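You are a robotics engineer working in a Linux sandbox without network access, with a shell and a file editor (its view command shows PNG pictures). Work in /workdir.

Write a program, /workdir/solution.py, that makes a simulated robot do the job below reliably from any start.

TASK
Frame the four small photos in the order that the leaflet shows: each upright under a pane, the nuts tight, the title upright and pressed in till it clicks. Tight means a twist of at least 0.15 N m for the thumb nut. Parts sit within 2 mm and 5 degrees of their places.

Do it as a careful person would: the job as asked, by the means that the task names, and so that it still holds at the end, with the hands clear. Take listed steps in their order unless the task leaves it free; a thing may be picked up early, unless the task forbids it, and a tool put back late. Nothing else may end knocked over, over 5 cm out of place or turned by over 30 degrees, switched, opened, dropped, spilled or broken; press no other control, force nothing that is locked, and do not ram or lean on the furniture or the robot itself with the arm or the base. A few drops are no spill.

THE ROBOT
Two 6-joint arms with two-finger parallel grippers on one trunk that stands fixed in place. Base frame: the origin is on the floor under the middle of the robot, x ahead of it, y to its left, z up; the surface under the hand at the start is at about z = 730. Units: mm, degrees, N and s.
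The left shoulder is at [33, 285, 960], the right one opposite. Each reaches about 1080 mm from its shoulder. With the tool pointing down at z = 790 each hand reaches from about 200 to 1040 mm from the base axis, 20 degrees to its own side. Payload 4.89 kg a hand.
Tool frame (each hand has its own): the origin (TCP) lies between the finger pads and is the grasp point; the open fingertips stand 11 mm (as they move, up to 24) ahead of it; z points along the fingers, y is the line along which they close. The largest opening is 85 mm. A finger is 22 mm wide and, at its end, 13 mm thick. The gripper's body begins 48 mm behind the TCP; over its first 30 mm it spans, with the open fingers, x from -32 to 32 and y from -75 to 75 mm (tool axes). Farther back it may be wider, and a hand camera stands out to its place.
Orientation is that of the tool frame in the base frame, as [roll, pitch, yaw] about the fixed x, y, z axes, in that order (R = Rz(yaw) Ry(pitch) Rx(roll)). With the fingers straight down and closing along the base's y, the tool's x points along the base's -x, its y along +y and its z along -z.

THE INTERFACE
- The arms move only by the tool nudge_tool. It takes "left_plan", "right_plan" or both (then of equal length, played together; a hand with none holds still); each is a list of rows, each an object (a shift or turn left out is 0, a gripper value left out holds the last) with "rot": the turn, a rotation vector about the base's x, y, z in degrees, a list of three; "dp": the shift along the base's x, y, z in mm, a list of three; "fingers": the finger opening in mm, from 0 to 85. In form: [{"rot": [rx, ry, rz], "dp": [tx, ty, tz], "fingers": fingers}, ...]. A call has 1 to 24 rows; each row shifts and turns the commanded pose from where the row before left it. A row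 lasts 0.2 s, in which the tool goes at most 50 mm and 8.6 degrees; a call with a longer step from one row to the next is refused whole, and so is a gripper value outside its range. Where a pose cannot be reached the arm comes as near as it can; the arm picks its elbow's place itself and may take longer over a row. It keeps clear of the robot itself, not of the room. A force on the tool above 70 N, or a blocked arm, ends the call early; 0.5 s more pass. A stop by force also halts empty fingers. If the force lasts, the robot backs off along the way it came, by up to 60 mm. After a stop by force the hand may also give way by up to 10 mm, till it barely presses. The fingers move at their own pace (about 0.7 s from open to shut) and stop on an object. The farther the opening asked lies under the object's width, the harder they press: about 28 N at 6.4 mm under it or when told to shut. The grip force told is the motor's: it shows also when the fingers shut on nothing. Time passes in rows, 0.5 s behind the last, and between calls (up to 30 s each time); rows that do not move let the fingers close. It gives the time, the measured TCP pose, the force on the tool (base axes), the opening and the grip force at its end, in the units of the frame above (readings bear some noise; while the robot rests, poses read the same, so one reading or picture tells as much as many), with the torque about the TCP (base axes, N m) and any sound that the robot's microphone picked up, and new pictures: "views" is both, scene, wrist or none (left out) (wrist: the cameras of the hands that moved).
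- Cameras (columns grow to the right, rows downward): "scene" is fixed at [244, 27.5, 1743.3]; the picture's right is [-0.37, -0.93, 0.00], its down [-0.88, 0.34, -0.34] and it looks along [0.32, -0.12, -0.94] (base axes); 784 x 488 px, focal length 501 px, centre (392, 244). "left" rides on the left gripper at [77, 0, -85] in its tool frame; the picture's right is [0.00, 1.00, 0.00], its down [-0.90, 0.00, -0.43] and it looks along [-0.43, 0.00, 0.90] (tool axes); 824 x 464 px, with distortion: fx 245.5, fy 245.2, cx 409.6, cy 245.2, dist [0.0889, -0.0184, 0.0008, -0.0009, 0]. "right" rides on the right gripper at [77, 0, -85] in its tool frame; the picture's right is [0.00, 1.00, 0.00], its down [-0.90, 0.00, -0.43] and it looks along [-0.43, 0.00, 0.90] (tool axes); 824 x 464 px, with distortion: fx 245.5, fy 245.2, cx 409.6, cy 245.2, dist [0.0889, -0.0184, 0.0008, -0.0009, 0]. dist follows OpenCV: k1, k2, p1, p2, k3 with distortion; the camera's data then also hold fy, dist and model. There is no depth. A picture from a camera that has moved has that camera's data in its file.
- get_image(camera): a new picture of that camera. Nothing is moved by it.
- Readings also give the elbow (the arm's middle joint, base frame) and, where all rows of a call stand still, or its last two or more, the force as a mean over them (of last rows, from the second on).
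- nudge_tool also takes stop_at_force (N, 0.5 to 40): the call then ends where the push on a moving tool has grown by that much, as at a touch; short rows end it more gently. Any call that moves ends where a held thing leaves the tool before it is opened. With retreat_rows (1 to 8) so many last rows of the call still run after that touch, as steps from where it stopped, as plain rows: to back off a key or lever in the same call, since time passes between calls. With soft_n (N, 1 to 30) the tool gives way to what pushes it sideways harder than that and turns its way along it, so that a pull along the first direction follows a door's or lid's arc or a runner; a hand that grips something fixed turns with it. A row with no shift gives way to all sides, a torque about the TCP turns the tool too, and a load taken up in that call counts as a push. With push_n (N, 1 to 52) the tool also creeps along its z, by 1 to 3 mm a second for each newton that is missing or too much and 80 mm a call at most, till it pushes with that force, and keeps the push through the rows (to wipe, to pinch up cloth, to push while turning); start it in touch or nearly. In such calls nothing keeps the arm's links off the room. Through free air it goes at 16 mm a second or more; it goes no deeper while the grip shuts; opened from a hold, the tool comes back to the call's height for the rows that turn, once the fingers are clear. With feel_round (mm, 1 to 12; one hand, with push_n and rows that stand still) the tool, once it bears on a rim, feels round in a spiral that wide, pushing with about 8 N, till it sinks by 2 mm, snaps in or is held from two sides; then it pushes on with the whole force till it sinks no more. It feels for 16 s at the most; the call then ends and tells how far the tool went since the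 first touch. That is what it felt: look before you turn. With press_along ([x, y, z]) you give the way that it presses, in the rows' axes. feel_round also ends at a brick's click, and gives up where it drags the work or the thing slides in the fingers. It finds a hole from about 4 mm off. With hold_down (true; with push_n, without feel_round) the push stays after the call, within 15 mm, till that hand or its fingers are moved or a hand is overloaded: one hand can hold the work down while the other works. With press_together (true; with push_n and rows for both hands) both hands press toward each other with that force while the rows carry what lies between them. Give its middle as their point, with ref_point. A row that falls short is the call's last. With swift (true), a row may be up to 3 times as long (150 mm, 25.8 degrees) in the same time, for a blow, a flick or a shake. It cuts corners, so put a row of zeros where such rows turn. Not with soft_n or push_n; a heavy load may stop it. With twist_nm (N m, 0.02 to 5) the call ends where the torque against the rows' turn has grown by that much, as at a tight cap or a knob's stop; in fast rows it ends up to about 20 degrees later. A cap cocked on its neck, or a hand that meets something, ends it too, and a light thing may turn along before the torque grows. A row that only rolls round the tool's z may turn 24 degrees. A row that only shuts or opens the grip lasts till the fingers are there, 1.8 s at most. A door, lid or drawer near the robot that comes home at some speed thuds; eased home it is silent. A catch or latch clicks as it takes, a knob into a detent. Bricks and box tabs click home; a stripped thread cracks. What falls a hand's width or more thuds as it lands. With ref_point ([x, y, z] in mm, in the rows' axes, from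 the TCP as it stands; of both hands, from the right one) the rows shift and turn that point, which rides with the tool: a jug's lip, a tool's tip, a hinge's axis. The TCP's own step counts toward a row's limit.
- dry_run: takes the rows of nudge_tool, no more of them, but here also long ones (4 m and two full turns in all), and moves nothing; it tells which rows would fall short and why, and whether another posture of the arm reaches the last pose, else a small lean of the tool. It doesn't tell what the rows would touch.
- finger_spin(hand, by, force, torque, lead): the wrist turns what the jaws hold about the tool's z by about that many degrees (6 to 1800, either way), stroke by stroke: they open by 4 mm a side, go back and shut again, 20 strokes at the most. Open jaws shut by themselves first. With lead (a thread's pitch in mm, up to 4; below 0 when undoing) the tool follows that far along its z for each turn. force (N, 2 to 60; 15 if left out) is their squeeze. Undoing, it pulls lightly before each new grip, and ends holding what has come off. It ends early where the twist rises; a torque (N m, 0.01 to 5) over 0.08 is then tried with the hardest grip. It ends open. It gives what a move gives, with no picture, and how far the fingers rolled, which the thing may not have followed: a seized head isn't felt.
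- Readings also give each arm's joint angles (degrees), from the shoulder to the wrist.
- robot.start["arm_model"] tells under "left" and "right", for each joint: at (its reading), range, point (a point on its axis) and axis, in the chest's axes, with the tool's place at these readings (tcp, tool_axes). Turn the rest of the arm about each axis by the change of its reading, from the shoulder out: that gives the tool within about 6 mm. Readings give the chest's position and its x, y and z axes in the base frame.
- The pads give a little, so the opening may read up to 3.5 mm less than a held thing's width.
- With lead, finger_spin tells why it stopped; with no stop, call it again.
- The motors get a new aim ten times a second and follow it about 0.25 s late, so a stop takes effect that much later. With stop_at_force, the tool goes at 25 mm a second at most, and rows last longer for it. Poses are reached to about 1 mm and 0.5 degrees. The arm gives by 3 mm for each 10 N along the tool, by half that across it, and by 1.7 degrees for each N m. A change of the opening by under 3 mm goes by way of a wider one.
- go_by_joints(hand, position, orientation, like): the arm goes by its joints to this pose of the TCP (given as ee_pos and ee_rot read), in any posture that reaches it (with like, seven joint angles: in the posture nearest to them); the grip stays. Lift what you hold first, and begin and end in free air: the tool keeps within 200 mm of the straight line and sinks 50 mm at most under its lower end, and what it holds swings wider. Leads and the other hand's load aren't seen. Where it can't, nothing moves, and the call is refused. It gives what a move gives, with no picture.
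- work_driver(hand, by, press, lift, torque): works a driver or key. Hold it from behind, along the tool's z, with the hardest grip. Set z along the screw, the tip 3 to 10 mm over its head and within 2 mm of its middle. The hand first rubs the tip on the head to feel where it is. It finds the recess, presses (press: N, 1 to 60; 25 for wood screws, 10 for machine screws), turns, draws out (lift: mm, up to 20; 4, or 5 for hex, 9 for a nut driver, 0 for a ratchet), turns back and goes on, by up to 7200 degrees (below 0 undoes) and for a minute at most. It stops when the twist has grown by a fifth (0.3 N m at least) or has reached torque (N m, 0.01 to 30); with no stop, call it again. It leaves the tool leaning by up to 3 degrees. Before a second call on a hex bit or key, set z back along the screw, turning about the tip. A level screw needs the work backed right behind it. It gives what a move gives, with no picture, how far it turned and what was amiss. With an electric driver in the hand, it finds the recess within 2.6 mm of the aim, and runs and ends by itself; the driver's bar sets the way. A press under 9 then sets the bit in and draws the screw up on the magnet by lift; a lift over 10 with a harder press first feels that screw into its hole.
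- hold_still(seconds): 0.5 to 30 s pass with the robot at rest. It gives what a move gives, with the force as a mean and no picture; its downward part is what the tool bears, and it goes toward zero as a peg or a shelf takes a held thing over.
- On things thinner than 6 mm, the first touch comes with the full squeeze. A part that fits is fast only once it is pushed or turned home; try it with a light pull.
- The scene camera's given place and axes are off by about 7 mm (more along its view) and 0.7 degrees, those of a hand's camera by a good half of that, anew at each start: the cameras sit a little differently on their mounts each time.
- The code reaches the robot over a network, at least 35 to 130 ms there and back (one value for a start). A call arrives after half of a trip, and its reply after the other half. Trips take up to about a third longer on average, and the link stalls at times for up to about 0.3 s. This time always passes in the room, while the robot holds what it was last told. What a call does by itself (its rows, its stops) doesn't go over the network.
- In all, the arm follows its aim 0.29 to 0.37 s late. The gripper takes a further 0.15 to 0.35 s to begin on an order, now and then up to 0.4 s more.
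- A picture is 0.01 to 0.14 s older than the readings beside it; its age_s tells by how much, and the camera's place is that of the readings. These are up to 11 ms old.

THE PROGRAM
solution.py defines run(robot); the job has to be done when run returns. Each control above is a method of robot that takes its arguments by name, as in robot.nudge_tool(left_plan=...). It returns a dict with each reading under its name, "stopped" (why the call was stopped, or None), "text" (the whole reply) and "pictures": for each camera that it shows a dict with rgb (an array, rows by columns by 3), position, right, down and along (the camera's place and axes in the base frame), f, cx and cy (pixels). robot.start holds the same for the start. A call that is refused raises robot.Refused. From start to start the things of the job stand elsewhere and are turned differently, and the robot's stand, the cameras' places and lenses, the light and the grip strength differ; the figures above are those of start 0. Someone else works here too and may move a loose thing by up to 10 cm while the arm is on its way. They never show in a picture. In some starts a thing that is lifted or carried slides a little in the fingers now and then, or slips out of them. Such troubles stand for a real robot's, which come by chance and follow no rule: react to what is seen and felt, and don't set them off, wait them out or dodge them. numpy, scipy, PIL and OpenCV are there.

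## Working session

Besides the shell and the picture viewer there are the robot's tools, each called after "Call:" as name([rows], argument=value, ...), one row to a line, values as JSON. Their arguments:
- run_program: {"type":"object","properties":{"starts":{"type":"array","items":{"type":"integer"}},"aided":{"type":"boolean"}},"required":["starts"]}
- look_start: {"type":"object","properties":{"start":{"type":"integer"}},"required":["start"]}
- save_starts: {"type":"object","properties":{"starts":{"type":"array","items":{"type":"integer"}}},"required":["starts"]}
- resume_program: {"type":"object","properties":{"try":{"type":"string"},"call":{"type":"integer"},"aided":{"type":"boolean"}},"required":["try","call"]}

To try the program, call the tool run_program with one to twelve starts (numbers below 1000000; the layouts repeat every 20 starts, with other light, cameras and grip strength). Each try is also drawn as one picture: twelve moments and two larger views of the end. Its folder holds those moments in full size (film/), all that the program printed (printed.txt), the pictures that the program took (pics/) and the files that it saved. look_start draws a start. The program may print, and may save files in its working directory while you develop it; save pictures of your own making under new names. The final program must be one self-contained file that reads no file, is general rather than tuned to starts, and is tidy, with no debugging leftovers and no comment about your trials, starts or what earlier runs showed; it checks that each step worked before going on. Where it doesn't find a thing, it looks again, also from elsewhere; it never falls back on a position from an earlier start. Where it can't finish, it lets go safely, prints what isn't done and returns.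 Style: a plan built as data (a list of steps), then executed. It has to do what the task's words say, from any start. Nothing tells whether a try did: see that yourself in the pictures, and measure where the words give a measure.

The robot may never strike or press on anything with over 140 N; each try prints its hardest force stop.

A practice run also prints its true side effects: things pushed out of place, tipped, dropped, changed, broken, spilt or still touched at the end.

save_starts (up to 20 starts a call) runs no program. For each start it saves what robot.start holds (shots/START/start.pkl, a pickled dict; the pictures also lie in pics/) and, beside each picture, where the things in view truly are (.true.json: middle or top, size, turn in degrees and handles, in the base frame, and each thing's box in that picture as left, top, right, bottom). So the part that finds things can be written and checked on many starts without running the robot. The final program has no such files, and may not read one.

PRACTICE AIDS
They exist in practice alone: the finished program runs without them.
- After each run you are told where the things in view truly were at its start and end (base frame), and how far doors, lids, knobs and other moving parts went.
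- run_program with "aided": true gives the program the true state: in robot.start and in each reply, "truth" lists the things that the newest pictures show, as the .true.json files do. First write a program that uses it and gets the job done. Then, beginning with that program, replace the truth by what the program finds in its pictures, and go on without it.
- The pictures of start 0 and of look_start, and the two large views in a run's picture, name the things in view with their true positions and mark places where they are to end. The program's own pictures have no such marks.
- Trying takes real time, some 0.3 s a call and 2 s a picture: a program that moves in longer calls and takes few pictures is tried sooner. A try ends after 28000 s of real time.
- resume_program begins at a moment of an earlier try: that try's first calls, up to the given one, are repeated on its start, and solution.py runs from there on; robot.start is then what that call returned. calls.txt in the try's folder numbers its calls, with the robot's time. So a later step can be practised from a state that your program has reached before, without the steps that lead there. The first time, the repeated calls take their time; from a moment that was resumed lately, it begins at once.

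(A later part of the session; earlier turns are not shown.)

Call:
run_program(starts=[20,21,22,24,25,27,29,32,33,34,35,38], aided=true)

```text
start 20: the program ran to its end; ended at 114 s after 109 calls; force stops 0; side effects: none; picture: runs/009_start20/film.png
truly, at the start (base frame, mm): pocketed back board middle [707.0, -50.0, 757.0], turned -90.0 degrees; small poppy photo middle [625.0, 285.0, 751.0], turned -86.0 degrees; acrylic pane middle [515.0, -385.0, 751.0], turned -93.0 degrees; small beach photo middle [515.0, 190.0, 751.0], turned -89.0 degrees; acrylic pane middle [515.0, -290.0, 751.0], turned -91.0 degrees; small autumn photo middle [625.0, 190.0, 751.0], turned -92.0 degrees; acrylic pane middle [625.0, -385.0, 751.0], turned -89.0 degrees; small snow photo middle [515.0, 285.0, 751.0], turned -95.0 degrees; acrylic pane middle [625.0, -290.0, 751.0], turned -87.0 degrees; four-window front middle [530.0, -50.0, 754.0], turned -90.0 degrees; thumb nut middle [697.0, 156.0, 744.0], turned -71.0 degrees; thumb nut middle [637.0, 359.0, 739.0], turned -11.0 degrees; thumb nut middle [799.0, 173.0, 744.0], turned 41.0 degrees; thumb nut middle [699.0, 251.0, 744.0], turned 45.0 degrees; title plate middle [725.0, -264.0, 745.0], turned -122.0 degrees; round foot middle [720.0, -545.0, 739.0], turned -90.0 degrees
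truly, at the end (base frame, mm): pocketed back board middle [707.0, -50.0, 757.0], turned -90.0 degrees; small poppy photo middle [625.0, 285.0, 751.0], turned -86.0 degrees; acrylic pane middle [515.0, -385.0, 751.0], turned -93.0 degrees; small beach photo middle [515.0, 190.0, 751.0], turned -89.0 degrees; acrylic pane middle [515.0, -290.0, 751.0], turned -91.0 degrees; small autumn photo middle [625.0, 190.0, 751.0], turned -92.0 degrees; acrylic pane middle [625.0, -385.0, 751.0], turned -89.0 degrees; small snow photo middle [515.0, 285.0, 751.0], turned -95.0 degrees; acrylic pane middle [625.0, -290.0, 751.0], turned -87.0 degrees; four-window front middle [530.0, -50.0, 754.0], turned -90.0 degrees; thumb nut middle [763.0, 182.0, 744.0], turned -77.0 degrees; thumb nut middle [637.0, 359.0, 739.0], turned -11.0 degrees; thumb nut middle [799.0, 173.0, 744.0], turned 41.0 degrees; thumb nut middle [699.0, 251.0, 744.0], turned 45.0 degrees; title plate middle [725.0, -264.0, 745.0], turned -122.0 degrees; round foot middle [720.0, -545.0, 739.0], turned -90.0 degrees
900 102.8 [961.2, 418.7, 829.6] [-179.9, 0.1, 179.7] [0.4, 0.5, -0.3] [-0.02, 0.0, -0.01] 85.4 0.0  []
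[-8.5, 70.2, 0.0, 24.6, 94.9, 89.8, -8.8]
910 104.5 [970.2, 418.7, 829.2] [-179.9, 0.1, 179.7] [-0.2, -0.3, 0.5] [0.0, -0.03, 0.02] 85.4 0.1  []
[-8.4, 73.7, 0.0, 17.5, 91.3, 89.9, -8.7]
915 105.3 [974.8, 419.8, 830.2] [-179.9, 0.1, 179.7] [0.5, -0.4, 0.3] [-0.01, 0.05, 0.02] 85.4 0.1  []
[-8.4, 76.1, 0.0, 12.5, 88.7, 89.8, -8.7]
920 106.2 [979.5, 419.6, 830.5] [-179.9, 0.2, 179.7] [0.8, 0.3, -0.1] [0.03, 0.03, -0.03] 85.4 0.0  []
[-8.4, 80.0, 0.0, 4.4, 84.6, 89.8, -8.7]
924 107.0 [979.2, 419.8, 830.0] [-179.9, 0.2, 179.7] [0.0, -0.3, -0.5] [0.06, -0.01, -0.02] 85.4 0.1  []
[-8.4, 80.0, 0.0, 4.4, 84.5, 89.8, -8.7]
900 108.1 [957.6, 419.5, 790.5] [-179.9, 0.1, 179.7] [-0.4, 0.2, -0.3] [-0.01, 0.01, 0.0] 85.4 0.1  []
[-8.6, 70.7, 0.0, 29.4, 100.2, 89.8, -8.9]
910 108.9 [966.9, 419.4, 791.2] [-179.9, 0.1, 179.7] [-0.4, 0.7, 0.4] [0.03, 0.0, -0.01] 85.4 0.0  []
[-8.5, 73.4, 0.0, 23.8, 97.2, 89.9, -8.8]
915 109.7 [972.9, 419.4, 789.6] [-179.9, 0.1, 179.7] [-0.2, 0.3, 0.4] [-0.03, 0.01, 0.02] 85.4 0.0  []
[-8.4, 75.7, 0.0, 19.1, 95.0, 89.9, -8.7]
920 110.6 [979.3, 420.0, 790.8] [-179.9, 0.2, 179.7] [0.1, -0.1, 0.0] [0.03, 0.01, 0.01] 85.4 0.1  []
[-8.4, 78.8, 0.0, 12.7, 91.6, 89.8, -8.7]
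924 111.4 [983.3, 420.2, 789.8] [-179.9, 0.2, 179.7] [-0.3, -0.2, 0.3] [-0.01, 0.01, 0.01] 85.4 0.0  []
[-8.4, 82.3, 0.0, 5.6, 88.1, 89.9, -8.7]

start 21: the program ran to its end; ended at 104 s after 98 calls; force stops 0; side effects: none; picture: runs/009_start21/film.png
truly, at the start (base frame, mm): pocketed back board middle [704.0, 42.0, 757.0], turned -91.0 degrees; small poppy photo middle [626.0, 378.0, 751.0], turned -87.0 degrees; acrylic pane middle [508.0, -290.0, 751.0], turned -94.0 degrees; small beach photo middle [515.0, 284.0, 751.0], turned -90.0 degrees; acrylic pane middle [509.0, -195.0, 751.0], turned -92.0 degrees; small autumn photo middle [625.0, 283.0, 751.0], turned -93.0 degrees; acrylic pane middle [618.0, -292.0, 751.0], turned -90.0 degrees; small snow photo middle [516.0, 379.0, 751.0], turned -96.0 degrees; acrylic pane middle [619.0, -197.0, 751.0], turned -88.0 degrees; four-window front middle [527.0, 44.0, 754.0], turned -91.0 degrees; thumb nut middle [806.0, 323.0, 740.0], turned 47.0 degrees; thumb nut middle [722.0, 316.0, 744.0], turned -30.0 degrees; thumb nut middle [770.0, 422.0, 744.0], turned -154.0 degrees; thumb nut middle [788.0, 243.0, 744.0], turned 167.0 degrees; title plate middle [795.0, -269.0, 745.0], turned -50.0 degrees; round foot middle [720.0, -445.0, 739.0], turned -90.0 degrees
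truly, at the end (base frame, mm): pocketed back board middle [704.0, 42.0, 757.0], turned -91.0 degrees; small poppy photo middle [626.0, 378.0, 751.0], turned -87.0 degrees; acrylic pane middle [508.0, -290.0, 751.0], turned -94.0 degrees; small beach photo middle [515.0, 284.0, 751.0], turned -90.0 degrees; acrylic pane middle [509.0, -195.0, 751.0], turned -92.0 degrees; small autumn photo middle [625.0, 283.0, 751.0], turned -93.0 degrees; acrylic pane middle [618.0, -292.0, 751.0], turned -90.0 degrees; small snow photo middle [516.0, 379.0, 751.0], turned -96.0 degrees; acrylic pane middle [619.0, -197.0, 751.0], turned -88.0 degrees; four-window front middle [527.0, 44.0, 754.0], turned -91.0 degrees; thumb nut middle [806.0, 323.0, 740.0], turned 47.0 degrees; thumb nut middle [722.0, 316.0, 744.0], turned -30.0 degrees; thumb nut middle [770.0, 422.0, 744.0], turned -154.0 degrees; thumb nut middle [788.0, 243.0, 744.0], turned 167.0 degrees; title plate middle [795.0, -269.0, 745.0], turned -50.0 degrees; finial collar middle [720.0, -525.0, 735.0], turned -90.0 degrees

start 22: the program ran to its end; ended at 106 s after 98 calls; force stops 0; side effects: none; picture: runs/009_start22/film.png
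truly, at the start (base frame, mm): pocketed back board middle [807.0, 100.0, 757.0], turned -90.0 degrees; small poppy photo middle [725.0, 435.0, 751.0], turned -86.0 degrees; acrylic pane middle [615.0, -235.0, 751.0], turned -93.0 degrees; small beach photo middle [615.0, 340.0, 751.0], turned -89.0 degrees; acrylic pane middle [615.0, -140.0, 751.0], turned -91.0 degrees; small autumn photo middle [725.0, 340.0, 751.0], turned -92.0 degrees; acrylic pane middle [725.0, -235.0, 751.0], turned -89.0 degrees; small snow photo middle [615.0, 435.0, 751.0], turned -95.0 degrees; acrylic pane middle [725.0, -140.0, 751.0], turned -87.0 degrees; four-window front middle [630.0, 100.0, 754.0], turned -90.0 degrees; thumb nut middle [562.0, 494.0, 744.0], turned -58.0 degrees; thumb nut middle [821.0, 365.0, 744.0], turned -66.0 degrees; thumb nut middle [544.0, 426.0, 740.0], turned 137.0 degrees; thumb nut middle [795.0, 508.0, 740.0], turned -154.0 degrees; title plate middle [884.0, -132.0, 745.0], turned 130.0 degrees; seasons frame parts board middle [725.0, 100.0, 739.0], turned -90.0 degrees
truly, at the end (base frame, mm): pocketed back board middle [807.0, 100.0, 757.0], turned -90.0 degrees; small poppy photo middle [725.0, 435.0, 751.0], turned -86.0 degrees; acrylic pane middle [615.0, -235.0, 751.0], turned -93.0 degrees; small beach photo middle [615.0, 340.0, 751.0], turned -89.0 degrees; acrylic pane middle [615.0, -140.0, 751.0], turned -91.0 degrees; small autumn photo middle [725.0, 340.0, 751.0], turned -92.0 degrees; acrylic pane middle [725.0, -235.0, 751.0], turned -89.0 degrees; small snow photo middle [615.0, 435.0, 751.0], turned -95.0 degrees; acrylic pane middle [725.0, -140.0, 751.0], turned -87.0 degrees; four-window front middle [630.0, 100.0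, 754.0], turned -90.0 degrees; thumb nut middle [562.0, 494.0, 744.0], turned -58.0 degrees; thumb nut middle [821.0, 365.0, 744.0], turned -66.0 degrees; thumb nut middle [544.0, 426.0, 740.0], turned 137.0 degrees; thumb nut middle [795.0, 508.0, 740.0], turned -154.0 degrees; title plate middle [884.0, -132.0, 745.0], turned 130.0 degrees

start 24: the program ran to its end; ended at 107 s after 98 calls; force stops 0; side effects: none; picture: runs/009_start24/film.png
truly, at the start (base frame, mm): pocketed back board middle [707.0, 0.0, 757.0], turned -90.0 degrees; small poppy photo middle [625.0, 335.0, 751.0], turned -86.0 degrees; acrylic pane middle [515.0, -335.0, 751.0], turned -93.0 degrees; small beach photo middle [515.0, 240.0, 751.0], turned -89.0 degrees; acrylic pane middle [515.0, -240.0, 751.0], turned -91.0 degrees; small autumn photo middle [625.0, 240.0, 751.0], turned -92.0 degrees; acrylic pane middle [625.0, -335.0, 751.0], turned -89.0 degrees; small snow photo middle [515.0, 335.0, 751.0], turned -95.0 degrees; acrylic pane middle [625.0, -240.0, 751.0], turned -87.0 degrees; four-window front middle [530.0, 0.0, 754.0], turned -90.0 degrees; thumb nut middle [877.0, 281.0, 735.0], turned 91.0 degrees; thumb nut middle [724.0, 405.0, 741.0], turned -8.0 degrees; thumb nut middle [801.0, 408.0, 740.0], turned -56.0 degrees; thumb nut middle [768.0, 206.0, 744.0], turned -178.0 degrees; title plate middle [774.0, -338.0, 745.0], turned -99.0 degrees; round foot middle [720.0, -495.0, 739.0], turned -90.0 degrees
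truly, at the end (base frame, mm): pocketed back board middle [707.0, 0.0, 757.0], turned -90.0 degrees; small poppy photo middle [625.0, 335.0, 751.0], turned -86.0 degrees; acrylic pane middle [515.0, -335.0, 751.0], turned -93.0 degrees; small beach photo middle [515.0, 240.0, 751.0], turned -89.0 degrees; acrylic pane middle [515.0, -240.0, 751.0], turned -91.0 degrees; small autumn photo middle [625.0, 240.0, 751.0], turned -92.0 degrees; acrylic pane middle [625.0, -335.0, 751.0], turned -89.0 degrees; small snow photo middle [515.0, 335.0, 751.0], turned -95.0 degrees; acrylic pane middle [625.0, -240.0, 751.0], turned -87.0 degrees; four-window front middle [530.0, 0.0, 754.0], turned -90.0 degrees; thumb nut middle [877.0, 281.0, 735.0], turned 91.0 degrees; thumb nut middle [724.0, 405.0, 741.0], turned -8.0 degrees; thumb nut middle [801.0, 408.0, 740.0], turned -56.0 degrees; thumb nut middle [768.0, 206.0, 744.0], turned -178.0 degrees; title plate middle [774.0, -338.0, 745.0], turned -99.0 degrees; round foot middle [720.0, -495.0, 739.0], turned -90.0 degrees

start 25: the program ran to its end; ended at 105 s after 98 calls; force stops 0; side effects: none; picture: runs/009_start25/film.png
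truly, at the start (base frame, mm): pocketed back board middle [893.0, -94.0, 757.0], turned 90.0 degrees; small poppy photo middle [775.0, 335.0, 751.0], turned -86.0 degrees; acrylic pane middle [665.0, -335.0, 751.0], turned -93.0 degrees; small beach photo middle [665.0, 240.0, 751.0], turned -89.0 degrees; acrylic pane middle [665.0, -240.0, 751.0], turned -91.0 degrees; small autumn photo middle [775.0, 240.0, 751.0], turned -92.0 degrees; acrylic pane middle [775.0, -335.0, 751.0], turned -89.0 degrees; small snow photo middle [665.0, 335.0, 751.0], turned -95.0 degrees; acrylic pane middle [775.0, -240.0, 751.0], turned -87.0 degrees; four-window front middle [680.0, 0.0, 754.0], turned -90.0 degrees; thumb nut middle [875.0, 410.0, 739.0], turned -7.0 degrees; thumb nut middle [846.0, 97.0, 744.0], turned 138.0 degrees; thumb nut middle [921.0, 408.0, 740.0], turned -3.0 degrees; thumb nut middle [975.0, 250.0, 735.0], turned 162.0 degrees; title plate middle [913.0, -359.0, 745.0], turned 153.0 degrees; seasons frame parts board middle [775.0, 0.0, 739.0], turned -90.0 degrees
truly, at the end (base frame, mm): pocketed back board middle [893.0, -94.0, 757.0], turned 90.0 degrees; small poppy photo middle [775.0, 335.0, 751.0], turned -86.0 degrees; acrylic pane middle [665.0, -335.0, 751.0], turned -93.0 degrees; small beach photo middle [665.0, 240.0, 751.0], turned -89.0 degrees; acrylic pane middle [665.0, -240.0, 751.0], turned -91.0 degrees; small autumn photo middle [775.0, 240.0, 751.0], turned -92.0 degrees; acrylic pane middle [775.0, -335.0, 751.0], turned -89.0 degrees; small snow photo middle [665.0, 335.0, 751.0], turned -95.0 degrees; acrylic pane middle [775.0, -240.0, 751.0], turned -87.0 degrees; four-window front middle [680.0, 0.0, 754.0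], turned -90.0 degrees; thumb nut middle [875.0, 410.0, 739.0], turned -7.0 degrees; thumb nut middle [846.0, 97.0, 744.0], turned 138.0 degrees; thumb nut middle [921.0, 408.0, 740.0], turned -3.0 degrees; thumb nut middle [975.0, 250.0, 735.0], turned 162.0 degrees; title plate middle [913.0, -359.0, 745.0], turned 153.0 degrees

start 27: the program ran to its end; ended at 101 s after 98 calls; force stops 0; side effects: none; picture: runs/009_start27/film.png
truly, at the start (base frame, mm): pocketed back board middle [794.0, 136.0, 757.0], turned 92.0 degrees; small poppy photo middle [675.0, 435.0, 751.0], turned -86.0 degrees; acrylic pane middle [565.0, -235.0, 751.0], turned -93.0 degrees; small beach photo middle [565.0, 340.0, 751.0], turned -89.0 degrees; acrylic pane middle [565.0, -140.0, 751.0], turned -91.0 degrees; small autumn photo middle [675.0, 340.0, 751.0], turned -92.0 degrees; acrylic pane middle [675.0, -235.0, 751.0], turned -89.0 degrees; small snow photo middle [565.0, 435.0, 751.0], turned -95.0 degrees; acrylic pane middle [675.0, -140.0, 751.0], turned -87.0 degrees; four-window front middle [580.0, 100.0, 754.0], turned -90.0 degrees; thumb nut middle [835.0, 386.0, 744.0], turned -45.0 degrees; thumb nut middle [744.0, 343.0, 744.0], turned -73.0 degrees; thumb nut middle [802.0, 325.0, 744.0], turned 177.0 degrees; thumb nut middle [850.0, 509.0, 739.0], turned 6.0 degrees; title plate middle [816.0, -125.0, 745.0], turned -48.0 degrees
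truly, at the end (base frame, mm): pocketed back board middle [794.0, 136.0, 757.0], turned 92.0 degrees; small poppy photo middle [675.0, 435.0, 751.0], turned -86.0 degrees; acrylic pane middle [565.0, -235.0, 751.0], turned -93.0 degrees; small beach photo middle [565.0, 340.0, 751.0], turned -89.0 degrees; acrylic pane middle [565.0, -140.0, 751.0], turned -91.0 degrees; small autumn photo middle [675.0, 340.0, 751.0], turned -92.0 degrees; acrylic pane middle [675.0, -235.0, 751.0], turned -89.0 degrees; small snow photo middle [565.0, 435.0, 751.0], turned -95.0 degrees; acrylic pane middle [675.0, -140.0, 751.0], turned -87.0 degrees; four-window front middle [580.0, 100.0, 754.0], turned -90.0 degrees; thumb nut middle [835.0, 386.0, 744.0], turned -45.0 degrees; thumb nut middle [744.0, 343.0, 744.0], turned -73.0 degrees; thumb nut middle [802.0, 325.0, 744.0], turned 177.0 degrees; thumb nut middle [850.0, 509.0, 739.0], turned 6.0 degrees; title plate middle [816.0, -125.0, 745.0], turned -48.0 degrees; ball bead middle [770.0, -565.0, 744.0], turned -90.0 degrees

start 29: the program ran to its end; ended at 98 s after 98 calls; force stops 0; side effects: none; picture: runs/009_start29/film.png
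truly, at the start (base frame, mm): pocketed back board middle [789.0, -102.0, 757.0], turned -90.0 degrees; small poppy photo middle [709.0, 233.0, 751.0], turned -86.0 degrees; acrylic pane middle [595.0, -436.0, 751.0], turned -93.0 degrees; small beach photo middle [598.0, 139.0, 751.0], turned -89.0 degrees; acrylic pane middle [595.0, -341.0, 751.0], turned -91.0 degrees; small autumn photo middle [708.0, 138.0, 751.0], turned -92.0 degrees; acrylic pane middle [705.0, -437.0, 751.0], turned -89.0 degrees; small snow photo middle [599.0, 234.0, 751.0], turned -95.0 degrees; acrylic pane middle [705.0, -342.0, 751.0], turned -87.0 degrees; four-window front middle [612.0, -101.0, 754.0], turned -90.0 degrees; thumb nut middle [795.0, 129.0, 744.0], turned -180.0 degrees; thumb nut middle [751.0, 287.0, 744.0], turned 177.0 degrees; thumb nut middle [788.0, 184.0, 744.0], turned 21.0 degrees; thumb nut middle [877.0, 240.0, 744.0], turned -17.0 degrees; title plate middle [883.0, -432.0, 744.0], turned 165.0 degrees; round foot middle [820.0, -595.0, 739.0], turned -90.0 degrees
truly, at the end (base frame, mm): pocketed back board middle [789.0, -102.0, 757.0], turned -90.0 degrees; small poppy photo middle [709.0, 233.0, 751.0], turned -86.0 degrees; acrylic pane middle [595.0, -436.0, 751.0], turned -93.0 degrees; small beach photo middle [598.0, 139.0, 751.0], turned -89.0 degrees; acrylic pane middle [595.0, -341.0, 751.0], turned -91.0 degrees; small autumn photo middle [708.0, 138.0, 751.0], turned -92.0 degrees; acrylic pane middle [705.0, -437.0, 751.0], turned -89.0 degrees; small snow photo middle [599.0, 234.0, 751.0], turned -95.0 degrees; acrylic pane middle [705.0, -342.0, 751.0], turned -87.0 degrees; four-window front middle [612.0, -101.0, 754.0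], turned -90.0 degrees; thumb nut middle [795.0, 129.0, 744.0], turned -180.0 degrees; thumb nut middle [751.0, 287.0, 744.0], turned 177.0 degrees; thumb nut middle [788.0, 184.0, 744.0], turned 21.0 degrees; thumb nut middle [877.0, 240.0, 744.0], turned -17.0 degrees; title plate middle [883.0, -432.0, 744.0], turned 165.0 degrees

start 32: the program ran to its end; ended at 111 s after 98 calls; force stops 0; side effects: none; picture: runs/009_start32/film.png
truly, at the start (base frame, mm): pocketed back board middle [705.0, -15.0, 757.0], turned -90.0 degrees; small poppy photo middle [622.0, 320.0, 751.0], turned -86.0 degrees; acrylic pane middle [514.0, -350.0, 751.0], turned -93.0 degrees; small beach photo middle [512.0, 225.0, 751.0], turned -89.0 degrees; acrylic pane middle [514.0, -255.0, 751.0], turned -91.0 degrees; small autumn photo middle [622.0, 225.0, 751.0], turned -92.0 degrees; acrylic pane middle [624.0, -350.0, 751.0], turned -89.0 degrees; small snow photo middle [512.0, 320.0, 751.0], turned -95.0 degrees; acrylic pane middle [624.0, -255.0, 751.0], turned -87.0 degrees; four-window front middle [528.0, -15.0, 754.0], turned -90.0 degrees; thumb nut middle [754.0, 341.0, 744.0], turned 65.0 degrees; thumb nut middle [805.0, -69.0, 740.0], turned -173.0 degrees; thumb nut middle [606.0, 392.0, 740.0], turned -170.0 degrees; thumb nut middle [436.0, 332.0, 741.0], turned 86.0 degrees; title plate middle [785.0, -298.0, 745.0], turned -61.0 degrees; seasons frame parts board middle [623.0, -15.0, 739.0], turned -90.0 degrees
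truly, at the end (base frame, mm): pocketed back board middle [705.0, -15.0, 757.0], turned -90.0 degrees; small poppy photo middle [622.0, 320.0, 751.0], turned -86.0 degrees; acrylic pane middle [514.0, -350.0, 751.0], turned -93.0 degrees; small beach photo middle [512.0, 225.0, 751.0], turned -89.0 degrees; acrylic pane middle [514.0, -255.0, 751.0], turned -91.0 degrees; small autumn photo middle [622.0, 225.0, 751.0], turned -92.0 degrees; acrylic pane middle [624.0, -350.0, 751.0], turned -89.0 degrees; small snow photo middle [512.0, 320.0, 751.0], turned -95.0 degrees; acrylic pane middle [624.0, -255.0, 751.0], turned -87.0 degrees; four-window front middle [528.0, -15.0, 754.0], turned -90.0 degrees; thumb nut middle [754.0, 341.0, 744.0], turned 65.0 degrees; thumb nut middle [805.0, -69.0, 740.0], turned -173.0 degrees; thumb nut middle [606.0, 392.0, 740.0], turned -170.0 degrees; thumb nut middle [436.0, 332.0, 741.0], turned 86.0 degrees; title plate middle [785.0, -298.0, 745.0], turned -61.0 degrees; round foot middle [720.0, -495.0, 739.0], turned -90.0 degrees

start 33: the program ran to its end; ended at 99 s after 98 calls; force stops 0; side effects: none; picture: runs/009_start33/film.png
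truly, at the start (base frame, mm): pocketed back board middle [700.0, -19.0, 757.0], turned -89.0 degrees; small poppy photo middle [610.0, 313.0, 751.0], turned -85.0 degrees; acrylic pane middle [516.0, -359.0, 751.0], turned -92.0 degrees; small beach photo middle [502.0, 216.0, 751.0], turned -88.0 degrees; acrylic pane middle [514.0, -264.0, 751.0], turned -90.0 degrees; small autumn photo middle [612.0, 218.0, 751.0], turned -91.0 degrees; acrylic pane middle [626.0, -356.0, 751.0], turned -88.0 degrees; small snow photo middle [500.0, 311.0, 751.0], turned -94.0 degrees; acrylic pane middle [624.0, -261.0, 751.0], turned -86.0 degrees; four-window front middle [523.0, -24.0, 754.0], turned -89.0 degrees; thumb nut middle [794.0, 136.0, 741.0], turned 113.0 degrees; thumb nut middle [750.0, 275.0, 744.0], turned -82.0 degrees; thumb nut middle [651.0, 372.0, 744.0], turned 9.0 degrees; thumb nut middle [534.0, 372.0, 744.0], turned 120.0 degrees; title plate middle [772.0, -270.0, 745.0], turned 142.0 degrees; seasons frame parts board middle [618.0, -21.0, 739.0], turned -89.0 degrees
truly, at the end (base frame, mm): pocketed back board middle [700.0, -19.0, 757.0], turned -89.0 degrees; small poppy photo middle [610.0, 313.0, 751.0], turned -85.0 degrees; acrylic pane middle [516.0, -359.0, 751.0], turned -92.0 degrees; small beach photo middle [502.0, 216.0, 751.0], turned -88.0 degrees; acrylic pane middle [514.0, -264.0, 751.0], turned -90.0 degrees; small autumn photo middle [612.0, 218.0, 751.0], turned -91.0 degrees; acrylic pane middle [626.0, -356.0, 751.0], turned -88.0 degrees; small snow photo middle [500.0, 311.0, 751.0], turned -94.0 degrees; acrylic pane middle [624.0, -261.0, 751.0], turned -86.0 degrees; four-window front middle [523.0, -24.0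, 754.0], turned -89.0 degrees; thumb nut middle [794.0, 136.0, 741.0], turned 113.0 degrees; thumb nut middle [750.0, 275.0, 744.0], turned -82.0 degrees; thumb nut middle [651.0, 372.0, 744.0], turned 9.0 degrees; thumb nut middle [534.0, 372.0, 744.0], turned 120.0 degrees; title plate middle [772.0, -270.0, 745.0], turned 142.0 degrees; round foot middle [720.0, -495.0, 739.0], turned -90.0 degrees

start 34: the program ran to its end; ended at 104 s after 98 calls; force stops 0; side effects: none; picture: runs/009_start34/film.png
truly, at the start (base frame, mm): pocketed back board middle [704.0, -19.0, 757.0], turned -91.0 degrees; small poppy photo middle [627.0, 318.0, 751.0], turned -87.0 degrees; acrylic pane middle [507.0, -351.0, 751.0], turned -94.0 degrees; small beach photo middle [515.0, 224.0, 751.0], turned -90.0 degrees; acrylic pane middle [508.0, -256.0, 751.0], turned -92.0 degrees; small autumn photo middle [625.0, 223.0, 751.0], turned -93.0 degrees; acrylic pane middle [617.0, -352.0, 751.0], turned -90.0 degrees; small snow photo middle [517.0, 319.0, 751.0], turned -96.0 degrees; acrylic pane middle [618.0, -257.0, 751.0], turned -88.0 degrees; four-window front middle [527.0, -16.0, 754.0], turned -91.0 degrees; thumb nut middle [446.0, 289.0, 740.0], turned -169.0 degrees; thumb nut middle [794.0, 176.0, 744.0], turned 13.0 degrees; thumb nut middle [485.0, 384.0, 744.0], turned 178.0 degrees; thumb nut middle [791.0, 241.0, 744.0], turned -20.0 degrees; title plate middle [723.0, -397.0, 745.0], turned 139.0 degrees; seasons frame parts board middle [622.0, -17.0, 739.0], turned -91.0 degrees
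truly, at the end (base frame, mm): pocketed back board middle [704.0, -19.0, 757.0], turned -91.0 degrees; small poppy photo middle [627.0, 318.0, 751.0], turned -87.0 degrees; acrylic pane middle [507.0, -351.0, 751.0], turned -94.0 degrees; small beach photo middle [515.0, 224.0, 751.0], turned -90.0 degrees; acrylic pane middle [508.0, -256.0, 751.0], turned -92.0 degrees; small autumn photo middle [625.0, 223.0, 751.0], turned -93.0 degrees; acrylic pane middle [617.0, -352.0, 751.0], turned -90.0 degrees; small snow photo middle [517.0, 319.0, 751.0], turned -96.0 degrees; acrylic pane middle [618.0, -257.0, 751.0], turned -88.0 degrees; four-window front middle [527.0, -16.0, 754.0], turned -91.0 degrees; thumb nut middle [446.0, 289.0, 740.0], turned -169.0 degrees; thumb nut middle [794.0, 176.0, 744.0], turned 13.0 degrees; thumb nut middle [485.0, 384.0, 744.0], turned 178.0 degrees; thumb nut middle [791.0, 241.0, 744.0], turned -20.0 degrees; title plate middle [723.0, -397.0, 745.0], turned 139.0 degrees; round foot middle [720.0, -495.0, 739.0], turned -90.0 degrees

start 35: the program ran to its end; ended at 100 s after 98 calls; force stops 0; side effects: none; picture: runs/009_start35/film.png
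truly, at the start (base frame, mm): pocketed back board middle [807.0, -50.0, 757.0], turned -90.0 degrees; small poppy photo middle [725.0, 285.0, 751.0], turned -86.0 degrees; acrylic pane middle [615.0, -385.0, 751.0], turned -93.0 degrees; small beach photo middle [615.0, 190.0, 751.0], turned -89.0 degrees; acrylic pane middle [615.0, -290.0, 751.0], turned -91.0 degrees; small autumn photo middle [725.0, 190.0, 751.0], turned -92.0 degrees; acrylic pane middle [725.0, -385.0, 751.0], turned -89.0 degrees; small snow photo middle [615.0, 285.0, 751.0], turned -95.0 degrees; acrylic pane middle [725.0, -290.0, 751.0], turned -87.0 degrees; four-window front middle [630.0, -50.0, 754.0], turned -90.0 degrees; thumb nut middle [789.0, 261.0, 744.0], turned 174.0 degrees; thumb nut middle [545.0, 183.0, 741.0], turned -96.0 degrees; thumb nut middle [866.0, 214.0, 744.0], turned -140.0 degrees; thumb nut middle [585.0, 358.0, 740.0], turned -132.0 degrees; title plate middle [596.0, -445.0, 745.0], turned 167.0 degrees; seasons frame parts board middle [725.0, -50.0, 739.0], turned -90.0 degrees
truly, at the end (base frame, mm): pocketed back board middle [807.0, -50.0, 757.0], turned -90.0 degrees; small poppy photo middle [725.0, 285.0, 751.0], turned -86.0 degrees; acrylic pane middle [615.0, -385.0, 751.0], turned -93.0 degrees; small beach photo middle [615.0, 190.0, 751.0], turned -89.0 degrees; acrylic pane middle [615.0, -290.0, 751.0], turned -91.0 degrees; small autumn photo middle [725.0, 190.0, 751.0], turned -92.0 degrees; acrylic pane middle [725.0, -385.0, 751.0], turned -89.0 degrees; small snow photo middle [615.0, 285.0, 751.0], turned -95.0 degrees; acrylic pane middle [725.0, -290.0, 751.0], turned -87.0 degrees; four-window front middle [630.0,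 -50.0, 754.0], turned -90.0 degrees; thumb nut middle [789.0, 261.0, 744.0], turned 174.0 degrees; thumb nut middle [545.0, 183.0, 741.0], turned -96.0 degrees; thumb nut middle [866.0, 214.0, 744.0], turned -140.0 degrees; thumb nut middle [585.0, 358.0, 740.0], turned -132.0 degrees; title plate middle [596.0, -445.0, 745.0], turned 167.0 degrees

start 38: the program ran to its end; ended at 107 s after 98 calls; force stops 0; side effects: none; picture: runs/009_start38/film.png
truly, at the start (base frame, mm): pocketed back board middle [809.0, -10.0, 757.0], turned -89.0 degrees; small poppy photo middle [719.0, 323.0, 751.0], turned -85.0 degrees; acrylic pane middle [625.0, -349.0, 751.0], turned -92.0 degrees; small beach photo middle [611.0, 225.0, 751.0], turned -88.0 degrees; acrylic pane middle [622.0, -254.0, 751.0], turned -90.0 degrees; small autumn photo middle [721.0, 228.0, 751.0], turned -91.0 degrees; acrylic pane middle [735.0, -347.0, 751.0], turned -88.0 degrees; small snow photo middle [609.0, 320.0, 751.0], turned -94.0 degrees; acrylic pane middle [732.0, -252.0, 751.0], turned -86.0 degrees; four-window front middle [632.0, -14.0, 754.0], turned -89.0 degrees; thumb nut middle [809.0, 365.0, 744.0], turned -176.0 degrees; thumb nut middle [904.0, 165.0, 740.0], turned -143.0 degrees; thumb nut middle [788.0, 289.0, 744.0], turned 27.0 degrees; thumb nut middle [910.0, 121.0, 741.0], turned -92.0 degrees; title plate middle [835.0, -218.0, 745.0], turned -11.0 degrees; seasons frame parts board middle [727.0, -12.0, 739.0], turned -89.0 degrees
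truly, at the end (base frame, mm): pocketed back board middle [809.0, -10.0, 757.0], turned -89.0 degrees; small poppy photo middle [719.0, 323.0, 751.0], turned -85.0 degrees; acrylic pane middle [625.0, -349.0, 751.0], turned -92.0 degrees; small beach photo middle [611.0, 225.0, 751.0], turned -88.0 degrees; acrylic pane middle [622.0, -254.0, 751.0], turned -90.0 degrees; small autumn photo middle [721.0, 228.0, 751.0], turned -91.0 degrees; acrylic pane middle [735.0, -347.0, 751.0], turned -88.0 degrees; small snow photo middle [609.0, 320.0, 751.0], turned -94.0 degrees; acrylic pane middle [732.0, -252.0, 751.0], turned -86.0 degrees; four-window front middle [632.0, -14.0, 754.0], turned -89.0 degrees; thumb nut middle [809.0, 365.0, 744.0], turned -176.0 degrees; thumb nut middle [904.0, 165.0, 740.0], turned -143.0 degrees; thumb nut middle [788.0, 289.0, 744.0], turned 27.0 degrees; thumb nut middle [910.0, 121.0, 741.0], turned -92.0 degrees; title plate middle [835.0, -218.0, 745.0], turned -11.0 degrees
```

```bash
cd /workdir; ls -l --time-style=full-iso runs/009*/log.pkl; cat runs/009_start20/printed.txt; df -h /workdir | tail -1
```

```text
-rw-r--r-- 1 agent agent 108871 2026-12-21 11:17:07.111726030 +0000 runs/009_start20/log.pkl
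-rw-r--r-- 1 agent agent 108818 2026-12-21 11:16:57.564641113 +0000 runs/009_start21/log.pkl
-rw-r--r-- 1 agent agent 108742 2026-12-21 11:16:08.424579615 +0000 runs/009_start22/log.pkl
-rw-r--r-- 1 agent agent 108794 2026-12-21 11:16:05.075726030 +0000 runs/009_start24/log.pkl
-rw-r--r-- 1 agent agent 108863 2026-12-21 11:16:36.235941345 +0000 runs/009_start25/log.pkl
-rw-r--r-- 1 agent agent 108852 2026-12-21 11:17:02.318350282 +0000 runs/009_start27/log.pkl
-rw-r--r-- 1 agent agent 108840 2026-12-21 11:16:30.093830253 +0000 runs/009_start29/log.pkl
-rw-r--r-- 1 agent agent 108806 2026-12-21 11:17:05.772862646 +0000 runs/009_start32/log.pkl
-rw-r--r-- 1 agent agent 108509 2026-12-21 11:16:32.499024755 +0000 runs/009_start33/log.pkl
-rw-r--r-- 1 agent agent 108778 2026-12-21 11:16:34.493345228 +0000 runs/009_start34/log.pkl
-rw-r--r-- 1 agent agent 108720 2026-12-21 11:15:56.297935868 +0000 runs/009_start35/log.pkl
-rw-r--r-- 1 agent agent 108868 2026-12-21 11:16:02.742355662 +0000 runs/009_start38/log.pkl
900 102.8 [961.2, 418.7, 829.6] [-179.9, 0.1, 179.7] [0.4, 0.5, -0.3] [-0.02, 0.0, -0.01] 85.4 0.0  []
[-8.5, 70.2, 0.0, 24.6, 94.9, 89.8, -8.8]
910 104.5 [970.2, 418.7, 829.2] [-179.9, 0.1, 179.7] [-0.2, -0.3, 0.5] [0.0, -0.03, 0.02] 85.4 0.1  []
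[-8.4, 73.7, 0.0, 17.5, 91.3, 89.9, -8.7]
915 105.3 [974.8, 419.8, 830.2] [-179.9, 0.1, 179.7] [0.5, -0.4, 0.3] [-0.01, 0.05, 0.02] 85.4 0.1  []
[-8.4, 76.1, 0.0, 12.5, 88.7, 89.8, -8.7]
920 106.2 [979.5, 419.6, 830.5] [-179.9, 0.2, 179.7] [0.8, 0.3, -0.1] [0.03, 0.03, -0.03] 85.4 0.0  []
[-8.4, 80.0, 0.0, 4.4, 84.6, 89.8, -8.7]
924 107.0 [979.2, 419.8, 830.0] [-179.9, 0.2, 179.7] [0.0, -0.3, -0.5] [0.06, -0.01, -0.02] 85.4 0.1  []
[-8.4, 80.0, 0.0, 4.4, 84.5, 89.8, -8.7]
900 108.1 [957.6, 419.5, 790.5] [-179.9, 0.1, 179.7] [-0.4, 0.2, -0.3] [-0.01, 0.01, 0.0] 85.4 0.1  []
[-8.6, 70.7, 0.0, 29.4, 100.2, 89.8, -8.9]
910 108.9 [966.9, 419.4, 791.2] [-179.9, 0.1, 179.7] [-0.4, 0.7, 0.4] [0.03, 0.0, -0.01] 85.4 0.0  []
[-8.5, 73.4, 0.0, 23.8, 97.2, 89.9, -8.8]
915 109.7 [972.9, 419.4, 789.6] [-179.9, 0.1, 179.7] [-0.2, 0.3, 0.4] [-0.03, 0.01, 0.02] 85.4 0.0  []
[-8.4, 75.7, 0.0, 19.1, 95.0, 89.9, -8.7]
920 110.6 [979.3, 420.0, 790.8] [-179.9, 0.2, 179.7] [0.1, -0.1, 0.0] [0.03, 0.01, 0.01] 85.4 0.1  []
[-8.4, 78.8, 0.0, 12.7, 91.6, 89.8, -8.7]
924 111.4 [983.3, 420.2, 789.8] [-179.9, 0.2, 179.7] [-0.3, -0.2, 0.3] [-0.01, 0.01, 0.01] 85.4 0.0  []
[-8.4, 82.3, 0.0, 5.6, 88.1, 89.9, -8.7]
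/dev/vda        252G  2.0G   80G   3% /
```

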